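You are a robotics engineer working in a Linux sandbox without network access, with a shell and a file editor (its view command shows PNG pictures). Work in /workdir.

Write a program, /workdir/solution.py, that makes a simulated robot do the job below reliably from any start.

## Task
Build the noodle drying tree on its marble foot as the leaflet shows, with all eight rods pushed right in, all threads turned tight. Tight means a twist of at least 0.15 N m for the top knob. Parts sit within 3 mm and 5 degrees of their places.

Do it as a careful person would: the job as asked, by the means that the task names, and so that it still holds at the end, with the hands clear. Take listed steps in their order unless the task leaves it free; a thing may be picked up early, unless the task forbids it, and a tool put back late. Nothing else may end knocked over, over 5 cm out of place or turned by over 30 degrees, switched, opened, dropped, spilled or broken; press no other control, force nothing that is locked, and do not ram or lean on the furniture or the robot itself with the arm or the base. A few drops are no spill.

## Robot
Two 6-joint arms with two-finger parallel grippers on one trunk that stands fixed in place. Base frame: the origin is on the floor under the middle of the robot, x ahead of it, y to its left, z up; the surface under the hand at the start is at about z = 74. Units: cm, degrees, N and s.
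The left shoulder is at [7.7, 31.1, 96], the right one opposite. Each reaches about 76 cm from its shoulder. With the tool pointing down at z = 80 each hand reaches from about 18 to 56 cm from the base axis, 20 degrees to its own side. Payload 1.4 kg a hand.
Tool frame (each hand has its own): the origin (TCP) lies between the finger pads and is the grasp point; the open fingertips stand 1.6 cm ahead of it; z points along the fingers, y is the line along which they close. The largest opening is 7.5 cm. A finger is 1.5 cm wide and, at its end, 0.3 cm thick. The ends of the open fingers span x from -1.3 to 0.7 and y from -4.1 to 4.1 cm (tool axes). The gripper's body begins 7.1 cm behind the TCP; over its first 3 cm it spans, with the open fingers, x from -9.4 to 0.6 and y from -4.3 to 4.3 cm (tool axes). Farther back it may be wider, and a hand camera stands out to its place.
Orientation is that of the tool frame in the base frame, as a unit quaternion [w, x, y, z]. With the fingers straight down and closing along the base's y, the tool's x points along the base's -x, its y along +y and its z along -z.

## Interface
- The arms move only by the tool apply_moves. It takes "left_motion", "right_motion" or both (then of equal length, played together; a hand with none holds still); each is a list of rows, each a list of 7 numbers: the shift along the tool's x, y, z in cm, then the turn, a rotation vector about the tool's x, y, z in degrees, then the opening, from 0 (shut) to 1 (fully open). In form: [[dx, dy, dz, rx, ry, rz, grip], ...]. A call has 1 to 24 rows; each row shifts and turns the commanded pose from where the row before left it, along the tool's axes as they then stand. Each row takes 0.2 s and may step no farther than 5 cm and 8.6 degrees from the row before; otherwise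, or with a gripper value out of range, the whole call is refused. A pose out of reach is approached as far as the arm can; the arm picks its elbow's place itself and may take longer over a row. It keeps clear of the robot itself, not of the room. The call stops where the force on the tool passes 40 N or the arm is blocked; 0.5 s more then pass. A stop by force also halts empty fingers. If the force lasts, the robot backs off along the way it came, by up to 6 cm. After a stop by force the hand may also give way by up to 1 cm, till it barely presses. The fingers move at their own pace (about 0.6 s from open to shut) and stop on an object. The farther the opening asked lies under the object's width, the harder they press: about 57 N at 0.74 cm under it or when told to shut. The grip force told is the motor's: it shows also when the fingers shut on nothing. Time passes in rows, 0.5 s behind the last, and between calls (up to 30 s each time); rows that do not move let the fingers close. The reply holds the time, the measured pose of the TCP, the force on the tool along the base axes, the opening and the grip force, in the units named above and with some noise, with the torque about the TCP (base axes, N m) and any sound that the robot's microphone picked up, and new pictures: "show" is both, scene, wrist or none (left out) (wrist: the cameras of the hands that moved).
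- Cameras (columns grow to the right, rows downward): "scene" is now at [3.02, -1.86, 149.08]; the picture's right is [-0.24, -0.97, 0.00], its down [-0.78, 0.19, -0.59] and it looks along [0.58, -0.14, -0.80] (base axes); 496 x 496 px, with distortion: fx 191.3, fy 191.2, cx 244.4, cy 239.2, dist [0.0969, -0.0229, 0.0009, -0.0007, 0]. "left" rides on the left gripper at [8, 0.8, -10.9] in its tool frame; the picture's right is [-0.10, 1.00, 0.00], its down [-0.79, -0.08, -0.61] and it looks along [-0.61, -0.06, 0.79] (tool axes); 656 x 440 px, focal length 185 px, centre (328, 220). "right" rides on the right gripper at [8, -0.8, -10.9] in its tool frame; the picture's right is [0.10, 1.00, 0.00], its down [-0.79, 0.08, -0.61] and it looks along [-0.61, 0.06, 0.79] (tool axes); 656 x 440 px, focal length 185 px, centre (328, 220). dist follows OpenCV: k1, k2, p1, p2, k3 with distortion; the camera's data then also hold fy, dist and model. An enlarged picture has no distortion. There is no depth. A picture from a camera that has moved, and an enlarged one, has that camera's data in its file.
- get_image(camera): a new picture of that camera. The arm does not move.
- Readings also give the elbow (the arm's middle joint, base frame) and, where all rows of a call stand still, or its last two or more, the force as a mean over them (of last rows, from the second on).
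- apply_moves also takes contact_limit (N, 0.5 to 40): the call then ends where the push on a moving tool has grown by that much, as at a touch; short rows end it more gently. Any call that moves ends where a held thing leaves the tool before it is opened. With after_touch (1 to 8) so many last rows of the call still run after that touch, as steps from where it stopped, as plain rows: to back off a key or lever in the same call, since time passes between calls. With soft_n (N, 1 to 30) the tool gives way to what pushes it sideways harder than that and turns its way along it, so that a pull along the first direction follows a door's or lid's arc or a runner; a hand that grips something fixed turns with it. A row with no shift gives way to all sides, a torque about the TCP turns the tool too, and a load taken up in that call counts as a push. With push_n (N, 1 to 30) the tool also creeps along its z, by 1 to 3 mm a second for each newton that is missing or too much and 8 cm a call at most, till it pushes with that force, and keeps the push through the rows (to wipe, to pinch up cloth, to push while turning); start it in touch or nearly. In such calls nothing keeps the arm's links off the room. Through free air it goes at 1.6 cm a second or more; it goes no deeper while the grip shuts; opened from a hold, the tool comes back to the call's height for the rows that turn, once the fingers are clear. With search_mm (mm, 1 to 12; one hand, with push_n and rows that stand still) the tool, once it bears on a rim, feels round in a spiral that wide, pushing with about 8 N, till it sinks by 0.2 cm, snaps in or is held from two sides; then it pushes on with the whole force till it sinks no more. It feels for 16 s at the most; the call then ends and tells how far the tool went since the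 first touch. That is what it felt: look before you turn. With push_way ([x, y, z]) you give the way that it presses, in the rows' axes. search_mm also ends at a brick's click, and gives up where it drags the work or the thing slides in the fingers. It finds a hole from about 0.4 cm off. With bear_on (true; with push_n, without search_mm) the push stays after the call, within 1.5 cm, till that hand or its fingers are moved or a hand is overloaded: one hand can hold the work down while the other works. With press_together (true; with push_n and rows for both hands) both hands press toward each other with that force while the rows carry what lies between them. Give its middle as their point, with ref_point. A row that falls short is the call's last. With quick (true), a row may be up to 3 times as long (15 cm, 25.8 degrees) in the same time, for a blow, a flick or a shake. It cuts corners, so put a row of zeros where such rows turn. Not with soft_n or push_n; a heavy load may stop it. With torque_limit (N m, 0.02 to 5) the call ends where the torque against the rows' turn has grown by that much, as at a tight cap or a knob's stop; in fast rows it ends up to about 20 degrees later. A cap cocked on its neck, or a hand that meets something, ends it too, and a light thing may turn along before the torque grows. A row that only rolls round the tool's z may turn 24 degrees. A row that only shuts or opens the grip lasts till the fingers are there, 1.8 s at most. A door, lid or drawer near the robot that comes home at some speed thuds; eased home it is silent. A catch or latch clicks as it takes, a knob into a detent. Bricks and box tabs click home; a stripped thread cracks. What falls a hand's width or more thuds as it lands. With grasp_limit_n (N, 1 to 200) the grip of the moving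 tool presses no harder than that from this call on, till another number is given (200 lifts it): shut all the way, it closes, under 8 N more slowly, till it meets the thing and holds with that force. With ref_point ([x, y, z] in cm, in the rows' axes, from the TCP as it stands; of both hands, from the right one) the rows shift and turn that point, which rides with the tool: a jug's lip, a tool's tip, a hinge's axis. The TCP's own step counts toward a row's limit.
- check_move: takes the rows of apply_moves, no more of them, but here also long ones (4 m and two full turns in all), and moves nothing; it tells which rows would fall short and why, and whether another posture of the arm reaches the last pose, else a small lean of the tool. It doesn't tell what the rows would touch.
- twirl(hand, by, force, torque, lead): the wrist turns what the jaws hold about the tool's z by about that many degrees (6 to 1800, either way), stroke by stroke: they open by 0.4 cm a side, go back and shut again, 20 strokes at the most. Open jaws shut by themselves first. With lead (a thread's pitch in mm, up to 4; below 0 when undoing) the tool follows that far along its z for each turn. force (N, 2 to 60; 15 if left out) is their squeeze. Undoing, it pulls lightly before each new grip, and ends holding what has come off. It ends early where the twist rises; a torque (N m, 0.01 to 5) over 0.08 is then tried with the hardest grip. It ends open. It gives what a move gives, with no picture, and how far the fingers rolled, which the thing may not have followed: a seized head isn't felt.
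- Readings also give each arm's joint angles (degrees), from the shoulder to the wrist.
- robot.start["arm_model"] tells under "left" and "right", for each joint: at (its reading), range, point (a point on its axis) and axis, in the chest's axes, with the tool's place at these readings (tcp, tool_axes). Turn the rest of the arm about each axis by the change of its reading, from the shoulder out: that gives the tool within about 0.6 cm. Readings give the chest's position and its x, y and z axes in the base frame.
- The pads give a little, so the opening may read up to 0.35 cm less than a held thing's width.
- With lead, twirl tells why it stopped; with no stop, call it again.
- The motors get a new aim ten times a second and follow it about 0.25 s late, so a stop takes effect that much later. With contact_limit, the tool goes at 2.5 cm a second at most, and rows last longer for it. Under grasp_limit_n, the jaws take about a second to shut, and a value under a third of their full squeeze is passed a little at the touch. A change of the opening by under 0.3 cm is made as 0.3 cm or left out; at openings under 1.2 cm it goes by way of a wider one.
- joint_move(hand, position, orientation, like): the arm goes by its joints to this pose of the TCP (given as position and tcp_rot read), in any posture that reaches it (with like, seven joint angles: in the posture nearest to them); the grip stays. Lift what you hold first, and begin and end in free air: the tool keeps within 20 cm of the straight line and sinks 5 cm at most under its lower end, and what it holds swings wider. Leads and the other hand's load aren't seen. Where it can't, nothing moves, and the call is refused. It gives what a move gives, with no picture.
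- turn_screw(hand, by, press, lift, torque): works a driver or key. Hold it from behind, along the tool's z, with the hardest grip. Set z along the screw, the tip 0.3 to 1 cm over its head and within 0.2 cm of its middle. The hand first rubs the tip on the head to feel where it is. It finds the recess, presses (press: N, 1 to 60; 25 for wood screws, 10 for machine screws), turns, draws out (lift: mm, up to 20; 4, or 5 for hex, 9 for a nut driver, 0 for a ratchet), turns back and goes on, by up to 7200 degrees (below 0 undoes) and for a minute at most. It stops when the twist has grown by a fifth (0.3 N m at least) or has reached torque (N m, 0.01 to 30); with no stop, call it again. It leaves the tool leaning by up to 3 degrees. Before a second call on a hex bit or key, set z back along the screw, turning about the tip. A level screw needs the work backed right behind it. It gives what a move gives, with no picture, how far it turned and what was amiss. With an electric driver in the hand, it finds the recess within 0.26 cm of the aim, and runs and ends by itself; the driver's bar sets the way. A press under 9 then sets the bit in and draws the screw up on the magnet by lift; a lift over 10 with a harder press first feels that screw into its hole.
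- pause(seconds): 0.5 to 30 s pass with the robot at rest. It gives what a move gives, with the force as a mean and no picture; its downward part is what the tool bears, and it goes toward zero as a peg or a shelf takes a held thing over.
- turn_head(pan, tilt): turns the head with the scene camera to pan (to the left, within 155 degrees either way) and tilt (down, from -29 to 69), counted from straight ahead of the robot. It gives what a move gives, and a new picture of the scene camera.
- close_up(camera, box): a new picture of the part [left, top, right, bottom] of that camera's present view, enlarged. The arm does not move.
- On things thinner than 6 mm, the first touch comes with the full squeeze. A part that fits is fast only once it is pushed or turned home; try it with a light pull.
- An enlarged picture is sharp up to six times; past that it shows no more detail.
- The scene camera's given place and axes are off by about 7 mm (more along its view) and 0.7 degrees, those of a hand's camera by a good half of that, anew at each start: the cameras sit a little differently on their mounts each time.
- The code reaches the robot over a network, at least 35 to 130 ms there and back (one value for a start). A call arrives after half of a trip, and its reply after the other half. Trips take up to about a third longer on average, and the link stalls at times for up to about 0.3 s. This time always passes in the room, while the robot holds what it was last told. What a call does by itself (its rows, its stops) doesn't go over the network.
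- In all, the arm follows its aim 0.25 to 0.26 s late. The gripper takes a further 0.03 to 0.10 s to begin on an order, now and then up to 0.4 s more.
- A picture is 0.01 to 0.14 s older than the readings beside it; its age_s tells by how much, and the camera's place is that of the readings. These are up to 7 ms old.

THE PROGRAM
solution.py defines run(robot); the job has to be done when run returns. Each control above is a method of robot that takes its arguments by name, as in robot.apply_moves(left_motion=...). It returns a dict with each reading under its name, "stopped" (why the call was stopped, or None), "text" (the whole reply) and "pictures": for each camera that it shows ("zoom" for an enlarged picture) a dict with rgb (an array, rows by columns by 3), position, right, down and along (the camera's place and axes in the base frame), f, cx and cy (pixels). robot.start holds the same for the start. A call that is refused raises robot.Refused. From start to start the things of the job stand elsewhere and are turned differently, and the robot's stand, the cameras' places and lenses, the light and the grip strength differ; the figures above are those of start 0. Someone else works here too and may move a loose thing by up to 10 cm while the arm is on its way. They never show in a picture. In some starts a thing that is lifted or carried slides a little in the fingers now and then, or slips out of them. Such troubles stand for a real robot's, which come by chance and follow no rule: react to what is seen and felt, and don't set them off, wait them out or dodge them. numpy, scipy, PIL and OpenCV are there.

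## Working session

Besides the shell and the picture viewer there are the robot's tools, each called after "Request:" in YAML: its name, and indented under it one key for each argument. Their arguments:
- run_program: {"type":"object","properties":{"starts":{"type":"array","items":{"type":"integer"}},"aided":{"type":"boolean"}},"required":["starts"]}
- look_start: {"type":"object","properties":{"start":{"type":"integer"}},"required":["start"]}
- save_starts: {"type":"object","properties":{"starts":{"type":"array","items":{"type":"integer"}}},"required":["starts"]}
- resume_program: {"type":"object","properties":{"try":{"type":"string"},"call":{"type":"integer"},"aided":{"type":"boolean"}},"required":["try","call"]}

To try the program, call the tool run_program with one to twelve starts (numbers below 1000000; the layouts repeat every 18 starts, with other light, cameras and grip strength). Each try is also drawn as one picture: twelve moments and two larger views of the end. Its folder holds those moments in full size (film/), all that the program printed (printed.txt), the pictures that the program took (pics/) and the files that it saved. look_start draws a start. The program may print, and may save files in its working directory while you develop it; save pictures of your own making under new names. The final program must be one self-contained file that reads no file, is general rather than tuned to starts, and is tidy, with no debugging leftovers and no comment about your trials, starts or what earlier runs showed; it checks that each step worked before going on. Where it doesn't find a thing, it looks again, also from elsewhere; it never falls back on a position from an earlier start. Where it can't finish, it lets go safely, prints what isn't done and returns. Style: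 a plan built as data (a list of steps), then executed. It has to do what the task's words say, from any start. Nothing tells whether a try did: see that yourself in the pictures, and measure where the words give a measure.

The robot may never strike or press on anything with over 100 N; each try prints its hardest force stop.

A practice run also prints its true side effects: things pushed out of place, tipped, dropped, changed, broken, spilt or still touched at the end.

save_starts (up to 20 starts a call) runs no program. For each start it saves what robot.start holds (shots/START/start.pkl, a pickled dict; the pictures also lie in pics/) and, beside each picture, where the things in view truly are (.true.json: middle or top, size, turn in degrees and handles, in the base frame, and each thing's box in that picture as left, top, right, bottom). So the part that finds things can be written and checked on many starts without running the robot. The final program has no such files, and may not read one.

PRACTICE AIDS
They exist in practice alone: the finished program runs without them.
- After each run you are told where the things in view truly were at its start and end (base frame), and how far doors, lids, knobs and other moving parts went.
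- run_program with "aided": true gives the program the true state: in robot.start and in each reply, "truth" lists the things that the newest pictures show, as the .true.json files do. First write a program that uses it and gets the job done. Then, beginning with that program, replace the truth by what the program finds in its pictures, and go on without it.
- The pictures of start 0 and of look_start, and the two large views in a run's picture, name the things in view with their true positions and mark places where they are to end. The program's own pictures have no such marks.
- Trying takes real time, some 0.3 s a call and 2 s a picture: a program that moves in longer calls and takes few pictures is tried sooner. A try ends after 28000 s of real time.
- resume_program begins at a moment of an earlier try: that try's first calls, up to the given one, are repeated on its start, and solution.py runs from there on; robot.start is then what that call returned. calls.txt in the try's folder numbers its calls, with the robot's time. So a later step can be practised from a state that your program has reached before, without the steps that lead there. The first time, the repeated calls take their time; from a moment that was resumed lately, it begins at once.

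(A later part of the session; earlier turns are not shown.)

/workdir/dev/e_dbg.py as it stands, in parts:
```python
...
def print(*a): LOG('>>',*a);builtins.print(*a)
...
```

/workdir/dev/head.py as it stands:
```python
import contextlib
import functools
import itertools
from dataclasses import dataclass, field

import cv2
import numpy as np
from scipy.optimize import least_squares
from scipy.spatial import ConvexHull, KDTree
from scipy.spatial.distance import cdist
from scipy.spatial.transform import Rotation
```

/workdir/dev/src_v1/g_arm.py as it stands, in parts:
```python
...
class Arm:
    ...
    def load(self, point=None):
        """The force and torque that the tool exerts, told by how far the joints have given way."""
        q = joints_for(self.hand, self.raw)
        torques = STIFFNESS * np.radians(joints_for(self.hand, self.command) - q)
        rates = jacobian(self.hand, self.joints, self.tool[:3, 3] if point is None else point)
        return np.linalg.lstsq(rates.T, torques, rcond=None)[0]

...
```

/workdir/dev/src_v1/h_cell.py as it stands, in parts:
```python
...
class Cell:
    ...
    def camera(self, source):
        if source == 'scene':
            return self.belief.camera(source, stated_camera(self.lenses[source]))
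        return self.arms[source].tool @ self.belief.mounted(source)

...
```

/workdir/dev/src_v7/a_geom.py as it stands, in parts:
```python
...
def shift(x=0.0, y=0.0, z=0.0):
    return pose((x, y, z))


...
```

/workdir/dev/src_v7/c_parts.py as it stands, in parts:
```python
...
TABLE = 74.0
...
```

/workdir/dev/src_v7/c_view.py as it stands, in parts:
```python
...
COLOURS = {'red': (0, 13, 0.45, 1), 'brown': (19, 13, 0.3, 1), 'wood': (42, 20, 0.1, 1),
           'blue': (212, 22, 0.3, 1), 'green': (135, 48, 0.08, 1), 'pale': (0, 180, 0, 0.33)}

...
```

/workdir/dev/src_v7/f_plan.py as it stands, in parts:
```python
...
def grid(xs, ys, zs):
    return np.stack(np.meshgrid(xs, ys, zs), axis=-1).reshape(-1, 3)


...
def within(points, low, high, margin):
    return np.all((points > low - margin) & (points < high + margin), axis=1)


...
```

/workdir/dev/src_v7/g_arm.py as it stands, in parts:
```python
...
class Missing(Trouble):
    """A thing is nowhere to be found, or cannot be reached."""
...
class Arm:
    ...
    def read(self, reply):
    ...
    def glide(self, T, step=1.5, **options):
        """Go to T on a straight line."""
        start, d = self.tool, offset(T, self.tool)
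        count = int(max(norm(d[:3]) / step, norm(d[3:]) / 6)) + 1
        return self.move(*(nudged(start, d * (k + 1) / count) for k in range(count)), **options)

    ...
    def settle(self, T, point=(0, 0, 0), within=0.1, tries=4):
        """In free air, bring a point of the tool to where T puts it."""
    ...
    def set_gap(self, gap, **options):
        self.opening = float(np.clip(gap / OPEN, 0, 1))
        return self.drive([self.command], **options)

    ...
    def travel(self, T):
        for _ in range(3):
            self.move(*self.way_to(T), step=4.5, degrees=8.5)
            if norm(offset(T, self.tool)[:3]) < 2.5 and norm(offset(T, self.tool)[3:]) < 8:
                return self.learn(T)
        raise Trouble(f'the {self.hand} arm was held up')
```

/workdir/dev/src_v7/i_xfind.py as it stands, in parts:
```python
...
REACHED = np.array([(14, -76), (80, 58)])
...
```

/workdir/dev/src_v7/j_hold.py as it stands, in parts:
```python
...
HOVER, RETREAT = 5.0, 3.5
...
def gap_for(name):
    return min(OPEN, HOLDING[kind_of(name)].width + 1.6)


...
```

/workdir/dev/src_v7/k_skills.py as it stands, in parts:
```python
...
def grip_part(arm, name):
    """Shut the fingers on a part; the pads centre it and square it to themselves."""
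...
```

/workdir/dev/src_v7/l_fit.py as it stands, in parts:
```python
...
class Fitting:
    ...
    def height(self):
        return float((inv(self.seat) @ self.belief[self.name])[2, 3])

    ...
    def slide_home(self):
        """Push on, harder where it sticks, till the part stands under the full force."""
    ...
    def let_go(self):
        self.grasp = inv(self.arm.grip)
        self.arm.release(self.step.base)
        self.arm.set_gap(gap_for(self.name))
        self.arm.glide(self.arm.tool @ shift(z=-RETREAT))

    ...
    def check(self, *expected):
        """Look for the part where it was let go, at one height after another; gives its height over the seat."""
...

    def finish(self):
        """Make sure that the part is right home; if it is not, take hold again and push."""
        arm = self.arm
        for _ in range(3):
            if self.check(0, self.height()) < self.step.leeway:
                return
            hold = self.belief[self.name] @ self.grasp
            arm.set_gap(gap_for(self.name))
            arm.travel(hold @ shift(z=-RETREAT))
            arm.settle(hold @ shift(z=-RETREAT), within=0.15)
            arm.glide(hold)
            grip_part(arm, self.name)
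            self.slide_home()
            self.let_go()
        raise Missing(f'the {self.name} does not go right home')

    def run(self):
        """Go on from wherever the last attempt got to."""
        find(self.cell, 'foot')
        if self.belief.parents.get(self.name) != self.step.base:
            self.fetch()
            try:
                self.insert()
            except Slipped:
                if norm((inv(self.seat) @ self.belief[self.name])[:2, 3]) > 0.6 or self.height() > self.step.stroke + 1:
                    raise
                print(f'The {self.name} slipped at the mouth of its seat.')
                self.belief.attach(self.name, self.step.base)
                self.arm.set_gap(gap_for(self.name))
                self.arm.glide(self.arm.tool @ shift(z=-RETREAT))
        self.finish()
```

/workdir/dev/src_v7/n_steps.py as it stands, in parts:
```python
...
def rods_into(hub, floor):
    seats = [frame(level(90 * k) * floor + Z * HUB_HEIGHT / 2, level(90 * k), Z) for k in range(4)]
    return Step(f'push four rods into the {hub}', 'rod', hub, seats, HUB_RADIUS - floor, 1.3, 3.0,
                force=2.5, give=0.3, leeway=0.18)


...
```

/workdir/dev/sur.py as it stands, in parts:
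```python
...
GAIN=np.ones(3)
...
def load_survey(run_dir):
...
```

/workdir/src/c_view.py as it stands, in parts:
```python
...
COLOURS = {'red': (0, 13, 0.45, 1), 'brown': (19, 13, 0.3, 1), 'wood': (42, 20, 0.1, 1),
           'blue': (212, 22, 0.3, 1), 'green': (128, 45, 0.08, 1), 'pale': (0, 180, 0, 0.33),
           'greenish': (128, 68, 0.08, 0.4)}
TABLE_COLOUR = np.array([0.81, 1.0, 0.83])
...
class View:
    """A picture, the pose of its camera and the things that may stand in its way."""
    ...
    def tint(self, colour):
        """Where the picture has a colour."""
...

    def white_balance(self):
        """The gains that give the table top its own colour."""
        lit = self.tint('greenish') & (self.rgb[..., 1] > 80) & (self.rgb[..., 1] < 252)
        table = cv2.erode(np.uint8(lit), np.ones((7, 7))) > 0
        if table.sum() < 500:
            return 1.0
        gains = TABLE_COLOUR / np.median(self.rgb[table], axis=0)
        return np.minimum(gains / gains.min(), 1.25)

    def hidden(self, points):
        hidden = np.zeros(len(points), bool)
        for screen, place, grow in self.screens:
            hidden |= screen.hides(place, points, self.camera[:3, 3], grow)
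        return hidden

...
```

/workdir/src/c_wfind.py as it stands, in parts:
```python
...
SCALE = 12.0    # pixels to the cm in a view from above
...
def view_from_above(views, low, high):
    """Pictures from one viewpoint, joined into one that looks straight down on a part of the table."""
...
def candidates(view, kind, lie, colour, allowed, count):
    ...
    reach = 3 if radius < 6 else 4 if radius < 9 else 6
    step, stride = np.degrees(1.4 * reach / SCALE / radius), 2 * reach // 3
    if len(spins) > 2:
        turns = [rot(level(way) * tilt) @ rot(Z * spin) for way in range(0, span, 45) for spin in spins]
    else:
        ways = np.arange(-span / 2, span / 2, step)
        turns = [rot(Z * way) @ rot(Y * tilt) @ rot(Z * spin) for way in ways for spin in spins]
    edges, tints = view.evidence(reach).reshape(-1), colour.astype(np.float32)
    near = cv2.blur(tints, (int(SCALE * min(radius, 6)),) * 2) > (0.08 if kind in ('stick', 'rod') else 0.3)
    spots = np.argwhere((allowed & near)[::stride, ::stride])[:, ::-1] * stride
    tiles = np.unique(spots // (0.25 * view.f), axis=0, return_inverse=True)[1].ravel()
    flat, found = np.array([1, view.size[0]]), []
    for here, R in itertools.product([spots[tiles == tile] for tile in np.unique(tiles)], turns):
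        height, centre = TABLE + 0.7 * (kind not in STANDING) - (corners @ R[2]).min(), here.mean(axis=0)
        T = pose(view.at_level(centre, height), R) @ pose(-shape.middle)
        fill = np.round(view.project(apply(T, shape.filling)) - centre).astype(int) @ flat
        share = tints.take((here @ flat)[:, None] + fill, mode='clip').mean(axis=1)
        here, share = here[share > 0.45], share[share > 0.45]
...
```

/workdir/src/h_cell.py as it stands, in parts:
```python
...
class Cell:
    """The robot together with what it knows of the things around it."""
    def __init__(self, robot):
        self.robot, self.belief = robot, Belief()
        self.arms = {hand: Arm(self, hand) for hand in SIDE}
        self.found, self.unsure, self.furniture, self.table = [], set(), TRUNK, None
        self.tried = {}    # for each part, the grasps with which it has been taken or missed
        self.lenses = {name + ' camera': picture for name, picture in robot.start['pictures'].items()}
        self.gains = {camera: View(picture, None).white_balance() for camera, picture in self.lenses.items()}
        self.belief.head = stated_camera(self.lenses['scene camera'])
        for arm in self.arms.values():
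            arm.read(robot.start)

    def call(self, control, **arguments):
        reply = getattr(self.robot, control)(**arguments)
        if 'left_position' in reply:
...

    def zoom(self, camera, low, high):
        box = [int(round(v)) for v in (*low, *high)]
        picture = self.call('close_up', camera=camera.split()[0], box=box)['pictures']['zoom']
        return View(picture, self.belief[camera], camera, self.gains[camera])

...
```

View /tmp/m.png

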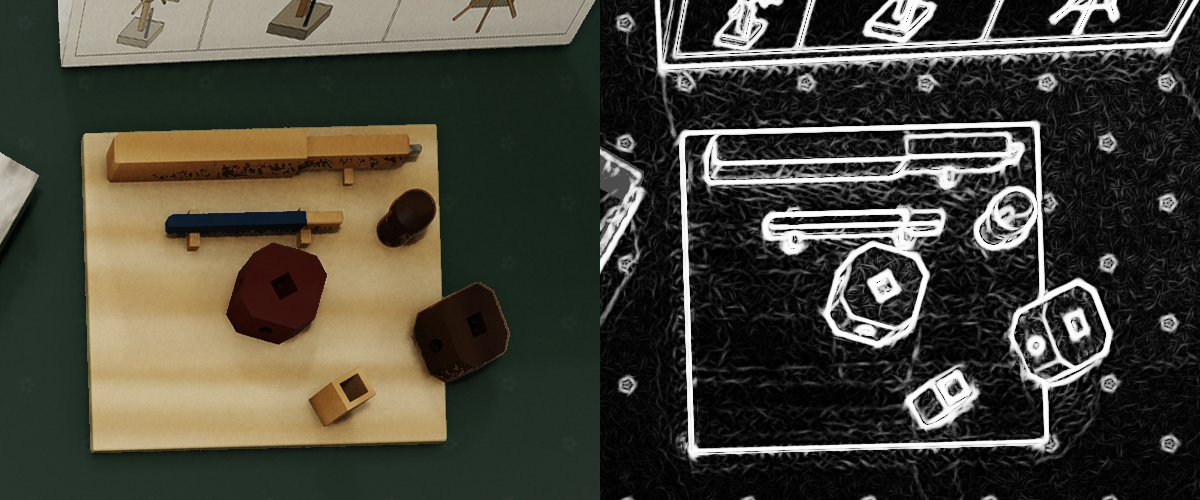

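```bash
cd /workdir; python3 - <<'E'
p='src/c_wfind.py';s=open(p).read()
s=s.replace("""    near = cv2.blur(tints, (int(SCALE * min(radius, 6)),) * 2) > (0.08 if kind in ('stick', 'rod') else 0.3)
""","""    patch = int(SCALE * (radius if 'board' in kind else min(radius, 6)))
    near = cv2.blur(tints, (patch, patch)) > (0.08 if kind in ('stick', 'rod') else 0.3)
""")
open(p,'w').write(s)
E
(OMP_NUM_THREADS=1 python3 dev/sur2.py 0 runs/03[02]_start* > /tmp/s0.txt 2>&1 &  OMP_NUM_THREADS=1 python3 dev/sur2.py 1 runs/03[02]_start* > /tmp/s1.txt 2>&1; wait); cat /tmp/s0.txt /tmp/s1.txt
```

```text
030_start19 [1. 1. 1.] [1.   1.08 1.08] rods 8 leaflet [ 59. -47.] clutter minx [48. 59.] []
030_start25 [1. 1. 1.] [1.04 1.   1.01] rods 8 leaflet [ 55. -42.] clutter minx [70. -6.] []
030_start26 [1. 1. 1.] [1.04 1.02 1.  ] rods 8 leaflet [ 68. -38.] clutter minx None []
032_start18 [1. 1. 1.] [1.   1.05 1.02] rods 8 leaflet [ 64. -38.] clutter minx None []
032_start20 [1. 1. 1.] [1.   1.01 1.  ] rods 8 leaflet [ 57. -30.] clutter minx None []
032_start27 [1. 1. 1.] [1.05 1.03 1.  ] rods 8 leaflet [ 66. -47.] clutter minx [52. 47.] []
032_start28 [1. 1. 1.] [1.15 1.09 1.  ] rods 8 leaflet [ 58. -41.] clutter minx [69. 29.] []
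032_start29 [1. 1. 1.] [1.09 1.02 1.  ] rods 8 leaflet [ 63. -44.] clutter minx None []
032_start30 [1. 1. 1.] [1.07 1.07 1.  ] rods 8 leaflet [ 66. -37.] clutter minx None []
030_start19 [1.1  1.16 1.08] [1.   1.   1.08] rods 8 leaflet [ 59. -47.] clutter minx [75. 30.] []
030_start25 [0.93 1.01 1.  ] [1.   1.09 1.04] rods 0 leaflet False clutter minx [20. 10.] ['foot missing 0.29', 'post board-?', 'rod board missing 0.39', 'red hub missing 0.00']
030_start26 [1.01 1.08 1.1 ] [1.12 1.03 1.  ] rods 8 leaflet [ 67. -37.] clutter minx None []
032_start18 [1.14 1.16 1.15] [1.   1.03 1.01] rods 8 leaflet [ 64. -38.] clutter minx None []
032_start20 [0.97 0.9  0.86] [1.   1.09 1.14] rods 8 leaflet [ 57. -30.] clutter minx None []
032_start27 [1.03 1.05 0.97] [1.03 1.   1.05] rods 8 leaflet [ 66. -47.] clutter minx [52. 47.] []
032_start28 [1.19 1.17 1.15] [1.12 1.08 1.  ] rods 8 leaflet [ 58. -41.] clutter minx [69. 29.] []
032_start29 [1.11 1.18 1.18] [1.14 1.05 1.  ] rods 8 leaflet [ 63. -44.] clutter minx None []
032_start30 [0.8  0.89 0.93] [1.19 1.12 1.  ] rods 8 leaflet [ 66. -37.] clutter minx None ['post WRONG 0.57 [20.32  5.66]']
```

```bash
cd /workdir; (OMP_NUM_THREADS=1 python3 dev/sur2.py 2 runs/03[02]_start* > /tmp/s0.txt 2>&1 &  OMP_NUM_THREADS=1 python3 dev/sur2.py 3 runs/03[02]_start* > /tmp/s1.txt 2>&1; wait); cat /tmp/s0.txt /tmp/s1.txt | cut -c1-12,29-
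```

```text
030_start19  [1.   1.04 1.13] rods 8 leaflet [ 59. -47.] clutter minx [75. 30.] []
030_start25  [1.   1.08 1.03] rods 0 leaflet False clutter minx [20. 10.] ['foot missing 0.23', 'post board-?', 'rod board missing 0.39', 'red hub missing 0.00', 'dark hub WRONG 0.80 [ 19.73 -20.87]']
030_start26  [1.05 1.   1.07] rods 8 leaflet [ 68. -38.] clutter minx None []
032_start18  [1.   1.06 1.07] rods 8 leaflet [ 64. -38.] clutter minx None []
032_start20  [1.   1.05 1.  ] rods 8 leaflet [ 57. -30.] clutter minx None []
032_start27  [1.01 1.   1.01] rods 8 leaflet [ 66. -47.] clutter minx None []
032_start28  [1.05 1.03 1.  ] rods 8 leaflet [ 58. -41.] clutter minx [69. 29.] []
032_start29  [1.   1.03 1.01] rods 8 leaflet [ 63. -44.] clutter minx None ['post WRONG 0.51 [ 21.13 -15.31]']
032_start30  [1.   1.15 1.19] rods 0 leaflet [ 66. -37.] clutter minx [22. 56.] ['post board missing 0.40', 'rod board-?', 'stick missing 0.50', 'red hub missing 0.17', 'dark hub WRONG 0.79 [ 46.31 -17.78]']
030_start19  [1.   1.07 1.04] rods 8 leaflet [ 59. -47.] clutter minx [48. 59.] []
030_start25  [1.   1.   1.04] rods 8 leaflet [ 55. -43.] clutter minx [70. -6.] []
030_start26  [1.08 1.14 1.  ] rods 8 leaflet [ 67. -37.] clutter minx None []
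032_start18  [1.   1.13 1.14] rods 8 leaflet [ 64. -38.] clutter minx None []
032_start20  [1.   1.09 1.05] rods 5 leaflet False clutter minx [ 32. -73.] ['foot missing 0.00', 'post board-?', 'dark hub missing 0.36']
032_start27  [1.04 1.   1.05] rods 8 leaflet [ 66. -47.] clutter minx [52. 51.] []
032_start28  [1.11 1.21 1.  ] rods 8 leaflet [ 58. -41.] clutter minx [69. 29.] []
032_start29  [1.   1.12 1.1 ] rods 8 leaflet False clutter minx None ['post missing 0.44']
032_start30  [1.   1.1  1.05] rods 0 leaflet [ 67. -39.] clutter minx [52. 17.] ['rod board-?']
```

```bash
cd /workdir; python3 - <<'E'
p='src/c_view.py';s=open(p).read()
a=s.index("    def white_balance");b=s.index("    def hidden(")
s=s[:a]+s[b:]
s=s.replace(""", 'pale': (0, 180, 0, 0.33),
           'greenish': (128, 68, 0.08, 0.4)}""",""", 'pale': (0, 180, 0, 0.33)}""")
open(p,'w').write(s)
p='src/h_cell.py';s=open(p).read()
s=s.replace("""        self.gains = {camera: View(picture, None).white_balance() for camera, picture in self.lenses.items()}
""","")
s=s.replace("""            arm.read(robot.start)

""","""            arm.read(robot.start)
        self.gains = {camera: self.white_balance(camera) for camera in self.lenses}

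""")
s=s.replace("""    def zoom(self""","""    def white_balance(self, camera):
        \"\"\"The gains that give the table top, the greenest thing ahead, its own colour in a camera.\"\"\"
        pixels, size = self.pixels(camera, grid(np.arange(20, 70.0), np.arange(-55, 50.0), [TABLE]))
        columns, rows = pixels[within(pixels, 0, size - 1, 0)].astype(int).T
        colours = cv2.blur(self.lenses[camera]['rgb'], (3, 3))[rows, columns] + 0.5
        colours = colours[within(colours[:, 1:2], 80, 252, 0)]
        if len(colours) < 200:
            return 1.0
        greenness = colours[:, 1] / colours[:, ::2].max(axis=1)
        gains = TABLE_COLOUR / np.median(colours[greenness > 0.94 * np.percentile(greenness, 85)], axis=0)
        gains /= gains.min()
        return gains if gains.max() < 1.35 else 1.0

    def zoom(self""")
open(p,'w').write(s)
E
cat > dev/t49.py <<'E'
exec(open('/workdir/dev/sur.py').read().split("if __name__")[0])
rng=np.random.default_rng(0);err=[];G=[]
for k in list(range(18))+list(range(200,220)):
    st=pickle.load(open(f'shots/{k}/start.pkl','rb'))
    class R: start=st
    g0=Cell(R).gains;raw={c:p['rgb'].copy() for c,p in st['pictures'].items()};G.append([np.log(g*np.ones(3)) for g in g0.values()])
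    if any(np.ndim(g)==0 for g in g0.values()): print(k,g0)
    for _ in range(4):
        g=np.exp(rng.normal(0,.045,3))
        for c,p in st['pictures'].items(): p['rgb']=np.clip(raw[c]*g,0,255).astype(np.uint8)
        g1=Cell(R).gains
        for c in g0:
            e=np.log(g1[c]*g/g0[c]);err.append(np.ptp(e))
            if np.ptp(e)>.04: print(k,c,g,g0[c],g1[c])
print(np.percentile(err,[50,90,99,100]));G=np.array(G);G-=G[...,1:2];print(list(g0),G.mean(0),G.std(0))
E
python3 dev/t49.py
```

```text
0 scene camera [1.   0.98 1.02] [1.04 1.03 1.  ] [1.06 1.12 1.  ]
8 right camera [0.94 1.02 1.05] [1.01 1.   1.05] [1.16 1.   1.11]
10 right camera [0.94 0.99 0.97] [1.02 1.   1.03] [1.11 1.   1.11]
10 right camera [0.94 1.01 0.97] [1.02 1.   1.03] [1.13 1.   1.13]
10 right camera [0.95 0.95 1.01] [1.02 1.   1.03] [1.05 1.   1.03]
12 scene camera [1.   0.96 1.05] [1.   1.01 1.02] [1.01 1.01 1.  ]
200 scene camera [1.15 1.   0.91] [1.  1.  1.1] 1.0
202 scene camera [0.98 1.12 0.99] [1.07 1.   1.19] 1.0
212 scene camera [0.94 1.09 1.04] [1.08 1.03 1.  ] [1.27 1.   1.06]
212 right camera [1.04 1.02 0.98] [1.03 1.01 1.  ] [1.04 1.   1.07]
219 left camera [1.05 1.06 0.98] [1.   1.   1.01] [1.08 1.   1.12]
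[0.01 0.02 0.06 0.33]
['scene camera', 'right camera', 'left camera'] [[0.01 0.   0.01]
 [0.03 0.   0.03]
 [0.04 0.   0.04]] [[0.04 0.   0.06]
 [0.06 0.   0.05]
 [0.05 0.   0.07]]
```

```bash
cd /workdir; (OMP_NUM_THREADS=1 python3 dev/sur2.py 0 runs/03[02]_start* > /tmp/s0.txt 2>&1 &  OMP_NUM_THREADS=1 python3 dev/sur2.py 1 runs/03[02]_start* > /tmp/s1.txt 2>&1; wait); cat /tmp/s0.txt /tmp/s1.txt | sed 's/ \[[^]]*\]//'
```

```text
030_start19 [1.   1.07 1.07] rods 8 leaflet [ 59. -47.] clutter minx [48. 59.] []
030_start25 [1.04 1.   1.02] rods 8 leaflet [ 55. -42.] clutter minx [70. -6.] []
030_start26 [1.03 1.01 1.  ] rods 8 leaflet [ 68. -38.] clutter minx None []
032_start18 [1.   1.05 1.02] rods 8 leaflet [ 64. -38.] clutter minx None []
032_start20 [1.   1.01 1.02] rods 8 leaflet [ 57. -30.] clutter minx None []
032_start27 [1.05 1.02 1.  ] rods 8 leaflet [ 66. -47.] clutter minx [52. 47.] []
032_start28 [1.15 1.1  1.  ] rods 8 leaflet [ 58. -41.] clutter minx [39. 57.] []
032_start29 [1.1  1.02 1.  ] rods 8 leaflet [ 63. -43.] clutter minx None []
032_start30 [1.06 1.04 1.  ] rods 8 leaflet [ 66. -37.] clutter minx None []
030_start19 [1.   1.01 1.09] rods 8 leaflet [ 59. -47.] clutter minx [48. 59.] []
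030_start25 [1.12 1.   1.03] rods 8 leaflet [ 55. -42.] clutter minx [70. -6.] []
030_start26 [1.11 1.02 1.  ] rods 8 leaflet [ 68. -38.] clutter minx None []
032_start18 [1.   1.03 1.01] rods 8 leaflet [ 64. -38.] clutter minx None []
032_start20 [1.   1.09 1.15] rods 8 leaflet [ 57. -30.] clutter minx None []
032_start27 [1.04 1.   1.06] rods 8 leaflet [ 66. -47.] clutter minx [50. 53.] []
032_start28 [1.11 1.08 1.  ] rods 8 leaflet [ 58. -41.] clutter minx [39. 57.] []
032_start29 [1.16 1.02 1.  ] rods 8 leaflet [ 63. -43.] clutter minx None []
032_start30 [1.2  1.06 1.  ] rods 8 leaflet [ 66. -37.] clutter minx None []
```

```bash
cd /workdir; (OMP_NUM_THREADS=1 python3 dev/sur2.py 2 runs/03[02]_start* > /tmp/s0.txt 2>&1 &  OMP_NUM_THREADS=1 python3 dev/sur2.py 3 runs/03[02]_start* > /tmp/s1.txt 2>&1; wait); cat /tmp/s0.txt /tmp/s1.txt | grep -v "rods 8 leaflet \[.*\[\]"
```

```text
032_start30 [1.46 1.52 1.39] [1.16 1.   1.13] rods 0 leaflet [ 66. -36.] clutter minx [ 54. -18.] ['foot missing 0.20', 'post board missing 0.27', 'rod board-?', 'red hub missing 0.00', 'dark hub missing 0.28']
032_start30 [1.47 1.26 1.3 ] [1.   1.08 1.05] rods 0 leaflet [ 67. -39.] clutter minx [52. 17.] ['rod board-?']
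```

```bash
cd /workdir; cat > dev/t50.py <<'E'
exec(open('/workdir/dev/sur.py').read().split("if __name__")[0])
ims=[]
for GAIN in(np.array([1.47,1.26,1.3]),np.array([1.46,1.52,1.39])):
    cell,views=load_survey('runs/032_start30');plan=view_from_above(views,*REACHED)
    im=plan.rgb.copy();m=np.zeros_like(im)
    for t,c in(('pale',(200,200,200)),('green',(0,120,0)),('wood',(230,170,60)),('brown',(100,50,0)),('red',(255,0,0)),('blue',(0,0,255))): m[plan.tint(t)]=c
    ims.append(np.hstack([im,m]));print(np.median(im[plan.tint('green')],0))
cv2.imwrite('/tmp/m.png',cv2.resize(np.vstack(ims)[...,::-1],None,fx=.42,fy=.42,interpolation=cv2.INTER_AREA))
E
python3 dev/t50.py
```

```text
[195. 220. 189.]
[172. 248. 183.]
```

View /tmp/m.png

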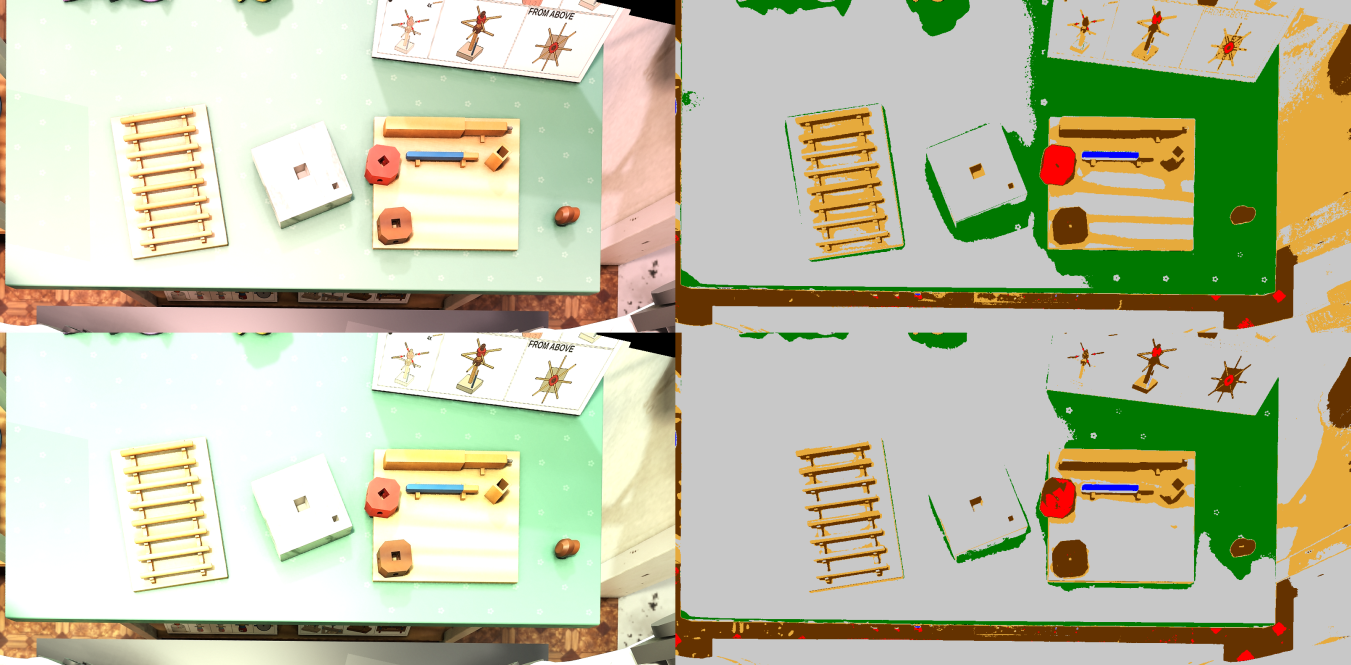

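Request:
save_starts:
  starts: [220,221,222,223,224,225,226,227,228,229,230,231,232,233,234,235,236,237,238,239]

```text
shots/220: start.pkl, pics/000_scene.true.json, pics/000_right.true.json, pics/000_left.true.json
shots/221: start.pkl, pics/000_scene.true.json, pics/000_right.true.json, pics/000_left.true.json
shots/222: start.pkl, pics/000_scene.true.json, pics/000_right.true.json, pics/000_left.true.json
shots/223: start.pkl, pics/000_scene.true.json, pics/000_right.true.json, pics/000_left.true.json
shots/224: start.pkl, pics/000_scene.true.json, pics/000_right.true.json, pics/000_left.true.json
shots/225: start.pkl, pics/000_scene.true.json, pics/000_right.true.json, pics/000_left.true.json
shots/226: start.pkl, pics/000_scene.true.json, pics/000_right.true.json, pics/000_left.true.json
shots/227: start.pkl, pics/000_scene.true.json, pics/000_right.true.json, pics/000_left.true.json
shots/228: start.pkl, pics/000_scene.true.json, pics/000_right.true.json, pics/000_left.true.json
shots/229: start.pkl, pics/000_scene.true.json, pics/000_right.true.json, pics/000_left.true.json
shots/230: start.pkl, pics/000_scene.true.json, pics/000_right.true.json, pics/000_left.true.json
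shots/231: start.pkl, pics/000_scene.true.json, pics/000_right.true.json, pics/000_left.true.json
shots/232: start.pkl, pics/000_scene.true.json, pics/000_right.true.json, pics/000_left.true.json
shots/233: start.pkl, pics/000_scene.true.json, pics/000_right.true.json, pics/000_left.true.json
shots/234: start.pkl, pics/000_scene.true.json, pics/000_right.true.json, pics/000_left.true.json
shots/235: start.pkl, pics/000_scene.true.json, pics/000_right.true.json, pics/000_left.true.json
shots/236: start.pkl, pics/000_scene.true.json, pics/000_right.true.json, pics/000_left.true.json
shots/237: start.pkl, pics/000_scene.true.json, pics/000_right.true.json, pics/000_left.true.json
shots/238: start.pkl, pics/000_scene.true.json, pics/000_right.true.json, pics/000_left.true.json
shots/239: start.pkl, pics/000_scene.true.json, pics/000_right.true.json, pics/000_left.true.json
```

Request:
save_starts:
  starts: [240,241,242,243,244,245,246,247,248,249,250,251,252,253,254,255,256,257,258,259]

```text
shots/240: start.pkl, pics/000_scene.true.json, pics/000_right.true.json, pics/000_left.true.json
shots/241: start.pkl, pics/000_scene.true.json, pics/000_right.true.json, pics/000_left.true.json
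shots/242: start.pkl, pics/000_scene.true.json, pics/000_right.true.json, pics/000_left.true.json
shots/243: start.pkl, pics/000_scene.true.json, pics/000_right.true.json, pics/000_left.true.json
shots/244: start.pkl, pics/000_scene.true.json, pics/000_right.true.json, pics/000_left.true.json
shots/245: start.pkl, pics/000_scene.true.json, pics/000_right.true.json, pics/000_left.true.json
shots/246: start.pkl, pics/000_scene.true.json, pics/000_right.true.json, pics/000_left.true.json
shots/247: start.pkl, pics/000_scene.true.json, pics/000_right.true.json, pics/000_left.true.json
shots/248: start.pkl, pics/000_scene.true.json, pics/000_right.true.json, pics/000_left.true.json
shots/249: start.pkl, pics/000_scene.true.json, pics/000_right.true.json, pics/000_left.true.json
shots/250: start.pkl, pics/000_scene.true.json, pics/000_right.true.json, pics/000_left.true.json
shots/251: start.pkl, pics/000_scene.true.json, pics/000_right.true.json, pics/000_left.true.json
shots/252: start.pkl, pics/000_scene.true.json, pics/000_right.true.json, pics/000_left.true.json
shots/253: start.pkl, pics/000_scene.true.json, pics/000_right.true.json, pics/000_left.true.json
shots/254: start.pkl, pics/000_scene.true.json, pics/000_right.true.json, pics/000_left.true.json
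shots/255: start.pkl, pics/000_scene.true.json, pics/000_right.true.json, pics/000_left.true.json
shots/256: start.pkl, pics/000_scene.true.json, pics/000_right.true.json, pics/000_left.true.json
shots/257: start.pkl, pics/000_scene.true.json, pics/000_right.true.json, pics/000_left.true.json
shots/258: start.pkl, pics/000_scene.true.json, pics/000_right.true.json, pics/000_left.true.json
shots/259: start.pkl, pics/000_scene.true.json, pics/000_right.true.json, pics/000_left.true.json
```

```bash
cd /workdir; cat > dev/t51.py <<'E'
exec(open('/workdir/dev/sur.py').read().split("if __name__")[0])
out=[]
for k in list(range(18))+list(range(200,260)):
    st=pickle.load(open(f'shots/{k}/start.pkl','rb'))
    class R: start=st
    c=Cell(R)
    for cam in c.lenses:
        px,size=c.pixels(cam,grid(np.arange(25,65.0),np.arange(-55,50.0),[TABLE]));u,v=px[within(px,0,size-1,0)].astype(int).T
        rgb=c.lenses[cam]['rgb'][v,u].astype(float);lit=rgb[:,1]>90
        out.append((np.percentile(rgb[lit,1],75),(rgb[lit,1]>250).mean(),k,cam,c.gains[cam]))
out.sort(key=lambda o:-o[0])
for o in out[:8]+out[-3:]: print(o)
print(sorted([(round(float(np.max(o[4])),2),o[2],o[3]) for o in out])[-5:])
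ims=[]
for o in [o for o in out if o[3]=='scene camera'][:3]:
    st=pickle.load(open(f'shots/{o[2]}/start.pkl','rb'));v=View(st['pictures']['scene'],None,None,o[4]);m=np.zeros_like(v.rgb)
    for t,c in(('pale',(200,200,200)),('green',(0,120,0)),('wood',(230,170,60)),('brown',(100,50,0)),('red',(255,0,0)),('blue',(0,0,255))): m[v.tint(t)]=c
    ims.append(np.vstack([v.rgb[140:350,50:430],m[140:350,50:430]]))
cv2.imwrite('/tmp/m.png',np.hstack(ims)[...,::-1])
E
python3 dev/t51.py
```

```text
(np.float64(255.0), np.float64(0.4821566110397946), 0, 'scene camera', array([1.04, 1.03, 1.  ]))
(np.float64(255.0), np.float64(0.39260108976197305), 218, 'right camera', array([1.2 , 1.  , 1.05]))
(np.float64(237.0), np.float64(0.09874959923052261), 246, 'left camera', array([1.04, 1.05, 1.  ]))
(np.float64(226.0), np.float64(0.030339083878643664), 212, 'scene camera', array([1.08, 1.03, 1.  ]))
(np.float64(224.0), np.float64(0.04971680302076778), 0, 'left camera', array([1.11, 1.09, 1.  ]))
(np.float64(221.0), np.float64(0.04224987039917055), 216, 'scene camera', array([1.02, 1.05, 1.  ]))
(np.float64(219.0), np.float64(0.02012136697540722), 5, 'scene camera', array([1.03, 1.02, 1.  ]))
(np.float64(219.0), np.float64(0.032520325203252036), 10, 'right camera', array([1.02, 1.  , 1.03]))
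(np.float64(131.0), np.float64(0.0), 221, 'right camera', array([1.24, 1.  , 1.07]))
(np.float64(125.0), np.float64(0.0), 258, 'right camera', array([1.06, 1.04, 1.  ]))
(np.float64(111.0), np.float64(0.0), 250, 'left camera', array([1.11, 1.02, 1.  ]))
[(1.2, 16, 'right camera'), (1.2, 218, 'right camera'), (1.21, 200, 'left camera'), (1.22, 247, 'right camera'), (1.24, 221, 'right camera')]
```

View /tmp/m.png

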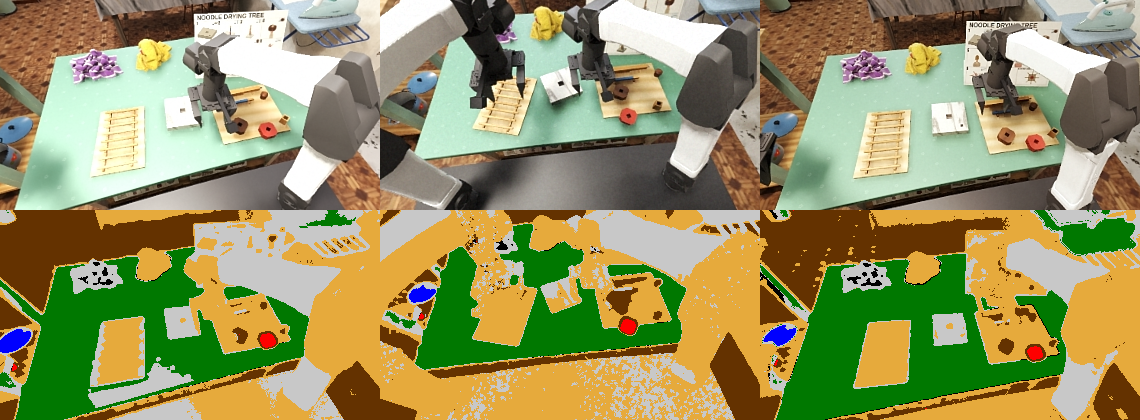

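```bash
cd /workdir; python3 - <<'E'
p='src/l_fit.py';s=open(p).read()
a=s.index("    def finish(self):");b=s.index("    def run(self):")
s=s[:a]+'''    def push_again(self):
        arm, hold = self.arm, self.belief[self.name] @ self.grasp
        arm.set_gap(gap_for(self.name))
        arm.travel(hold @ shift(z=-RETREAT))
        arm.settle(hold @ shift(z=-RETREAT), within=0.15)
        arm.glide(hold)
        grip_part(arm, self.name)
        self.slide_home()
        self.let_go()

    def finish(self):
        """Make sure that the part is right home. The more pushes it has stood, the more is put down to the cameras."""
        pushes = 0
        while self.check(0, self.height()) > self.step.leeway + 0.06 * pushes:
            if pushes == 3:
                raise Missing(f'the {self.name} does not go right home')
            self.push_again()
            pushes += 1

'''+s[b:]
open(p,'w').write(s)
p='src/n_steps.py';s=open(p).read()
s=s.replace("force=2.5, give=0.3, leeway=0.18)","force=2.5, give=0.3, leeway=0.2)")
open(p,'w').write(s)
E
cat src/m_screw.py src/g_arm.py src/i_watch.py
```

```text
# ---------------------------------------------------------------- screwing the knob on

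PITCH, THREAD = 0.12, 0.7    # in cm: a turn, and all of the thread
SNUG, TIGHT = 0.07, 0.25     # N m beyond what the motors tell while the knob runs free
SQUEEZE, MOST_SQUEEZE = 19, 36


@dataclass
class Swing:
    """A stroke of an arm about an upright axis: its clockwise degrees, where it starts, the grasp."""
    span: int
    start: int
    arm: Arm
    grasp: np.ndarray


def longest_swing(cell, arm, axis, grasp, heights):
    """The longest stroke that an arm can make with a grasp, at each of these heights."""
    reach, free = Reach(cell, arm, 'knob'), np.ones(72, bool)
    for height in heights:
        poses = [axis @ shift(z=height) @ turn(Z, 5 * k) @ grasp for k in range(72)]
        free &= np.array([arm.spare(T) > 6 for T in poses])
        free &= reach.body.clearances([joints_for(arm.hand, T) for T in poses], reach.room) > 1.0
    best, count = (0, 0), 0
    for k, flag in enumerate(np.r_[free, free]):
        count = count + 1 if flag else 0
        best = max(best, (count, k))
    return Swing(5 * (best[0] - 1), 5 * best[1], arm, grasp)


class Screwing(Fitting):
    """The knob is set on the stud and turned, stroke by stroke, with the hand swinging round it.

    The squeeze is kept so low that the fingers would slip before the twist could harm the thread.
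    """

    def __init__(self, *arguments):
        super().__init__(*arguments)
        self.swing, self.twists = None, [0.0]

    def choose_twin(self):
        swing = longest_swing(self.cell, self.arm, self.seat, inv(self.arm.grip), (THREAD, self.step.stroke + 2.5))
        self.swing = Swing(max(swing.span, 0), 0, self.arm, swing.grasp)
        return turn(Z, swing.start) if self.swing.span else super().choose_twin()

    def slide_home(self):
        """Start the thread under a light push."""
        rest(self.helper)
        close_on(self.arm, self.name, SQUEEZE)
        span = self.swing.span
        self.push([self.at(THREAD, turn(Z, -a)) for a in np.linspace(0, span, 2 + span // 7)], 2)
        return self.height() < THREAD + 0.2

    def hand_at(self, height, degrees):
        return self.seat @ shift(z=max(height, 0)) @ turn(Z, self.swing.start - degrees) @ self.swing.grasp

    def stroke_angle(self):
        """How far into its stroke the hand is."""
        middle = self.swing.span / 2
        return middle - rotvec(self.arm.tool @ inv(self.hand_at(0, middle)))[2]

    def sweep(self, height, degrees):
        """Swing the hand round the stud to an angle of its stroke."""
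        begin = self.stroke_angle()
        angles = np.linspace(begin, degrees, 2 + int(abs(degrees - begin) / 7.2))[1:]
        self.arm.move(*(self.hand_at(height, a) for a in angles))

    def draw_back(self, height):
        self.arm.set_gap(gap_for(self.name))
        self.sweep(height, self.swing.span / 2)
        self.arm.glide(self.arm.tool @ shift(z=-RETREAT))

    def let_go(self):
        self.swing.grasp = inv(self.arm.grip)
        self.arm.move(self.arm.tool)
        self.arm.release(self.step.base)
        self.draw_back(THREAD)

    def twist(self):
        """The twist with which the knob holds against the hand, less what the joints' friction shows."""
        arm = self.arm
        self.twists.append((arm.torque + np.cross(arm.tool[:3, 3] - self.seat[:3, 3], arm.force) / 100)[2])
        return self.twists[-1] - np.clip(np.median(self.twists), 0, 0.1)

    def take_hold(self, height):
        """Bring the hand that can make the longest strokes round the knob."""
        grasps = [shift(z=2.1) @ aimed((0, 0, 0), 0, lean) @ shift(x=0.3) for lean in (50, 40, 60, 70)]
        swings = [longest_swing(self.cell, arm, self.seat, grasp, (0, THREAD))
                  for grasp in grasps for arm in (self.arm, self.helper)]
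        self.swing = max(swings, key=lambda swing: swing.span + 15 * (swing.arm is self.arm))
        self.arm = arm = self.swing.arm
        rest(self.helper)
        arm.opening = gap_for(self.name) / OPEN
        arm.travel(self.hand_at(height, self.swing.span / 2) @ shift(z=-RETREAT))
        self.look(arm.camera)
        arm.glide(self.hand_at(height, self.swing.span / 2))
        arm.bias = np.zeros(6)

    def stroke(self, height, angles, squeeze, enough):
        """Turn the knob from angle to angle till it holds with enough twist; gives the last twist."""
        self.sweep(height, angles[0])
        close_on(self.arm, self.name, squeeze)
        for degrees in angles[1:]:
            self.sweep(height, degrees)
            twist = self.twist() if self.arm.grips(self.name) else 2 * SNUG
            if twist > enough or not self.arm.grips(self.name):
                break
        self.arm.set_gap(gap_for(self.name) - 0.7)
        return twist

    def tighten(self, height):
        """Run the knob down in long strokes, and tighten it in short ones; tell whether it came tight."""
        self.take_hold(height)
        span, twist, squeeze, tight = self.swing.span, 0.0, SQUEEZE, False
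        while not tight and squeeze < MOST_SQUEEZE:
            if twist > SNUG:
                squeeze += 3
                twist = self.stroke(height, span / 2 + np.arange(-21, 22, 7), squeeze, TIGHT)
                tight = twist > TIGHT
            else:
                twist = self.stroke(height, np.linspace(0, span, 2 + span // 30), squeeze, SNUG)
                height -= PITCH * self.stroke_angle() / 360
                squeeze += 2 * (height < -0.2)
        self.draw_back(height)
        return tight

    def finish(self):
        height = self.check(THREAD, 0)
        for _ in range(3):
            tight = self.tighten(min(height, THREAD))
            self.bring_helper()
            height = self.check(0, THREAD)
            if tight and height < self.step.leeway:
                return
        raise Missing('the knob did not come tight')
# ---------------------------------------------------------------- moving an arm

BASE_PLAY = 0.1
CATCH_UP = 1.0    # degrees by which a joint's error can change in the time of a row
STIFFNESS = np.array([80, 80, 80, 10, 10, 10.0])
FRICTION = np.array([0.07, 0.33, 0.14, 0.15, 0.17, 0.27])


class Trouble(Exception):
    """A step did not work out."""


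class Missing(Trouble):
    """A thing is nowhere to be found, or cannot be reached."""


class Lost(Trouble):
    """A part is not where it was believed to be."""

    def __init__(self, name, text):
        super().__init__(text)
        self.name = name


class Slipped(Lost):
    """A part has left the fingers."""


class Arm:
    """One arm, moved by true tool poses; it makes up for its joints' friction and give."""

    def __init__(self, cell, hand):
        self.cell, self.hand, self.belief = cell, hand, cell.belief
        self.camera = hand + ' camera'
        self.opening, self.play, self.held = 1.0, 0.0, None
        self.drift, self.bias = np.zeros(6), np.zeros(6)
        self.motors = self.command = None

    def read(self, reply):
        w, *xyz = reply[self.hand + '_tcp_rot']
        self.reading = pose(reply[self.hand + '_position'], Rotation.from_quat([*xyz, w]).as_matrix())
        self.gap = reply[self.hand + '_finger_gap']
        self.force, self.torque = (np.array(reply[self.hand + key]) for key in ('_wrist_force', '_ft_torque'))
        motors = joints_for(self.hand, self.reading)
        if self.command is None:
            self.command = self.reading
        else:
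            self.play = float(np.clip(self.play - (motors - self.motors)[0], -BASE_PLAY, BASE_PLAY))
        self.motors = motors
        self.belief.moved(self.hand, motors + np.eye(6)[0] * self.play)

    @property
    def tool(self):
        return self.belief[self.hand]

    @property
    def joints(self):
        return joints_for(self.hand, self.tool)

    @property
    def grip(self):
        """Where the held thing is in the tool frame."""
        return self.belief.values[self.held]

    def body(self):
        load = (kind_of(self.held), self.grip) if self.held else None
        return Body(self.hand, max(self.gap, self.opening * OPEN), load)

    def spare(self, T):
        """Degrees that the joints and their readings have to spare with the tool truly at T."""
        joints = joints_for(self.hand, T)
        if slack(joints) < 0:
            return slack(joints)
        motors = self.belief.rough_motors(self.hand, T, joints)
        return min(slack(joints), slack(motors), (2 * motors[2] - joints[2] - 22) / 2)

    def give(self, T, load, point):
        """How far the joints give way when the tool exerts a force and a torque at a point."""
        rates = jacobian(self.hand, joints_for(self.hand, T), apply(T, point))
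        return np.degrees(rates.T @ np.r_[load, 0, 0, 0][:6] / STIFFNESS)

    def commands(self, poses, load=(0, 0, 0), point=(0, 0, 0)):
        """The commands under which the tool goes through these poses while it exerts a load."""
        commands, belief, last = [], self.belief, self.belief.motors[self.hand]
        for T in poses:
            q = belief.motors_for(self.hand, T)
            self.drift = np.clip(self.drift + (q - last) / 0.12, -1, 1)
            lead = self.bias + (FRICTION + np.eye(6)[0] * BASE_PLAY) * self.drift + self.give(T, load, point)
            change = np.abs(belief.joint_errors(self.hand, q) - belief.joint_errors(self.hand, last)).max()
            commands.extend(links(self.hand, np.linspace(last, q, 2 + int(change / CATCH_UP))[1:] + lead)[-1])
            last = q
        return commands

    def rows(self, commands, step=3.5, degrees=8.0):
        """Rows that lead the command through these poses, on straight lines between them."""
        rows = []
        for goal in commands:
            d = offset(goal, self.command)
            count = int(max(norm(d[:3]) / step, norm(d[3:]) / degrees)) + 1
            for mark in [nudged(self.command, d * (k + 1) / count) for k in range(count)]:
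                change = inv(self.command) @ mark
                row = np.round([*change[:3, 3], *rotvec(change)], 2)    # as the robot rounds it
                self.command = self.command @ pose(row[:3], rot(row[3:]))
                rows.append([*map(float, row), self.opening])
        return rows

    def drive(self, commands, step=3.5, degrees=8.0, **options):
        """Send the command through some poses; tell whether it got to the last."""
        rows = self.rows(commands, step, degrees)
        for k in range(0, len(rows), 24):
            reply = self.cell.call('apply_moves', **{self.hand + '_motion': rows[k:k + 24]}, **options)
            if cut_short := bool(reply['stopped'] or 'out of reach' in reply['text']):
                self.stay(reply)
                break
        if self.held and not self.grips(self.held):
            name = self.release(None)
            raise Slipped(name, f'the {name} slipped out of the fingers')
        return not cut_short

    def stay(self, reply):
        """After a call that was cut short, make the pose that it ended at the commanded one."""
        self.command, self.bias = self.reading, np.zeros(6)
        position, orientation, like = (list(reply[self.hand + key]) for key in ('_position', '_tcp_rot', '_joint angles'))
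        with contextlib.suppress(self.cell.robot.Refused):
            self.cell.call('joint_move', hand=self.hand, position=position, orientation=orientation, like=like)

    def grips(self, name):
        return self.gap > HOLDING[kind_of(name)].width - 0.6

    def release(self, parent):
        """Note that the held part now goes with something else."""
        name, self.held = self.held, None
        self.belief.attach(name, parent)
        return name

    def move(self, *poses, load=(0, 0, 0), point=(0, 0, 0), **options):
        return self.drive(self.commands(poses, load, point), **options)

    def glide(self, T, step=1.5, **options):
        """Go to T on a straight line."""
        start, d = self.tool, offset(T, self.tool)
        count = int(max(norm(d[:3]) / step, norm(d[3:]) / 6)) + 1
        return self.move(*(nudged(start, d * (k + 1) / count) for k in range(count)), **options)

    def learn(self, T):
        """In free air, what a move to T fell short by is added to the next ones."""
        short = self.belief.motors_for(self.hand, T) - self.belief.motors[self.hand]
        self.bias = np.clip(self.bias + 0.4 * short, -2, 2)

    def settle(self, T, point=(0, 0, 0), within=0.1, tries=4):
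        """In free air, bring a point of the tool to where T puts it."""
        for _ in range(tries):
            d = offset(T @ pose(point), self.tool @ pose(point))
            if norm(d[:3]) < within and norm(d[3:]) < 0.4 + 3 * within:
                break
            self.glide(T)
            self.learn(T)

    def set_gap(self, gap, **options):
        self.opening = float(np.clip(gap / OPEN, 0, 1))
        return self.drive([self.command], **options)

    def way_to(self, T):
        """Tool poses on a way to T that keeps clear of everything known."""
        start, goal = self.joints, joints_for(self.hand, T)
        errors = np.array([start - self.motors, goal - self.belief.motors_for(self.hand, T)])
        way = route(self.body(), start, goal, self.cell.room(self), errors)
        if way is None:
            raise Trouble(f'no free way for the {self.hand} arm')
        poses = [self.tool]
        for a, b in zip(way, way[1:]):
            fine = [links(self.hand, q)[-1] for q in joint_steps(a, b, 1.0)]
            for this, following in zip(fine, fine[1:] + [None]):
                d = offset(following, poses[-1]) if following is not None else np.full(6, np.inf)
                if norm(d[:3]) > 3.3 or norm(d[3:]) > 7.5:
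                    poses.append(this)
        return poses[1:]

    def travel(self, T):
        for _ in range(3):
            self.move(*self.way_to(T), step=4.5, degrees=8.5)
            if norm(offset(T, self.tool)[:3]) < 2.5 and norm(offset(T, self.tool)[3:]) < 8:
                return self.learn(T)
        raise Trouble(f'the {self.hand} arm was held up')
# ---------------------------------------------------------------- looking with a free hand

def rest_pose(hand):
    bearing = 65 * SIDE[hand]
    return aimed(arm_base(hand) + level(bearing) * 29 + 2 * Z, bearing, 15)


def rest(arm):
    if norm(offset(rest_pose(arm.hand), arm.tool)[:3]) > 3:
        arm.travel(rest_pose(arm.hand))


def vantages(arm, point, distances):
    """Tool poses from which the hand's camera has the point in view, clear of the fingers."""
    camera, bearing = mount(arm.hand)[:3, 3], heading(point - arm_base(arm.hand))
    for distance, pitch, swing, aside in itertools.product(
            distances, range(0, 91, 15), range(-75, 76, 15), (0, -28, 28)):
        ahead = camera + distance * rot(X * aside) @ rot(Y * -14) @ Z
        yield aimed(point, bearing + swing, pitch) @ pose(-ahead)


def watch(cell, arm, points, dislike, skip=(), distances=(24, 31), stay=0.3):
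    """Bring a free hand to where its camera sees the points; dislike prices a line of sight."""
    middle, screens = points.mean(axis=0), cell.screens(None, [*skip, arm.hand])
    body, room, choices = arm.body(), cell.room(arm), []
    for k, T in enumerate([arm.tool, *vantages(arm, middle, distances)]):
        if arm.spare(T) > 3:
            eye = View(cell.lenses[arm.camera], T @ cell.belief.values[arm.camera])
            if eye.inside(eye.project(points), 25).all():
                sight = middle - eye.camera[:3, 3]
                cost = dislike(unit(sight)) + norm(sight) / 25 + 2.5 * np.exp(-(arm.spare(T) - 2) / 7)
                choices.append((cost - stay * (k == 0), k, T, eye.camera[:3, 3]))
    best = (np.inf, None, None)
    for cost, k, T, eye in sorted(choices, key=lambda c: c[:2]):
        if cost < best[0] and body.clearance(joints_for(arm.hand, T), room) > (2.5 if k else 1.5):
            hidden = np.zeros(len(points), bool)
            for shape, place, grow in screens + [(gripper_shape(round(arm.gap, 1)), T, 0.1)]:
                hidden |= shape.hides(place, points, eye, grow + 0.3)
            best = min(best, (cost + 3 * hidden.mean(), k, T), key=lambda c: c[0])
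    if best[1]:
        arm.travel(best[2])
    return best[1] is not None


def across(axis, other):
    """Prices a line of sight that is to run across another and a little against an axis."""
    return lambda sight: 2 * (sight @ unit(other)) ** 2 + 2 * (sight @ axis + 0.25) ** 2


def along(direction):
    return lambda sight: 3 * (1 - sight @ unit(direction))
```

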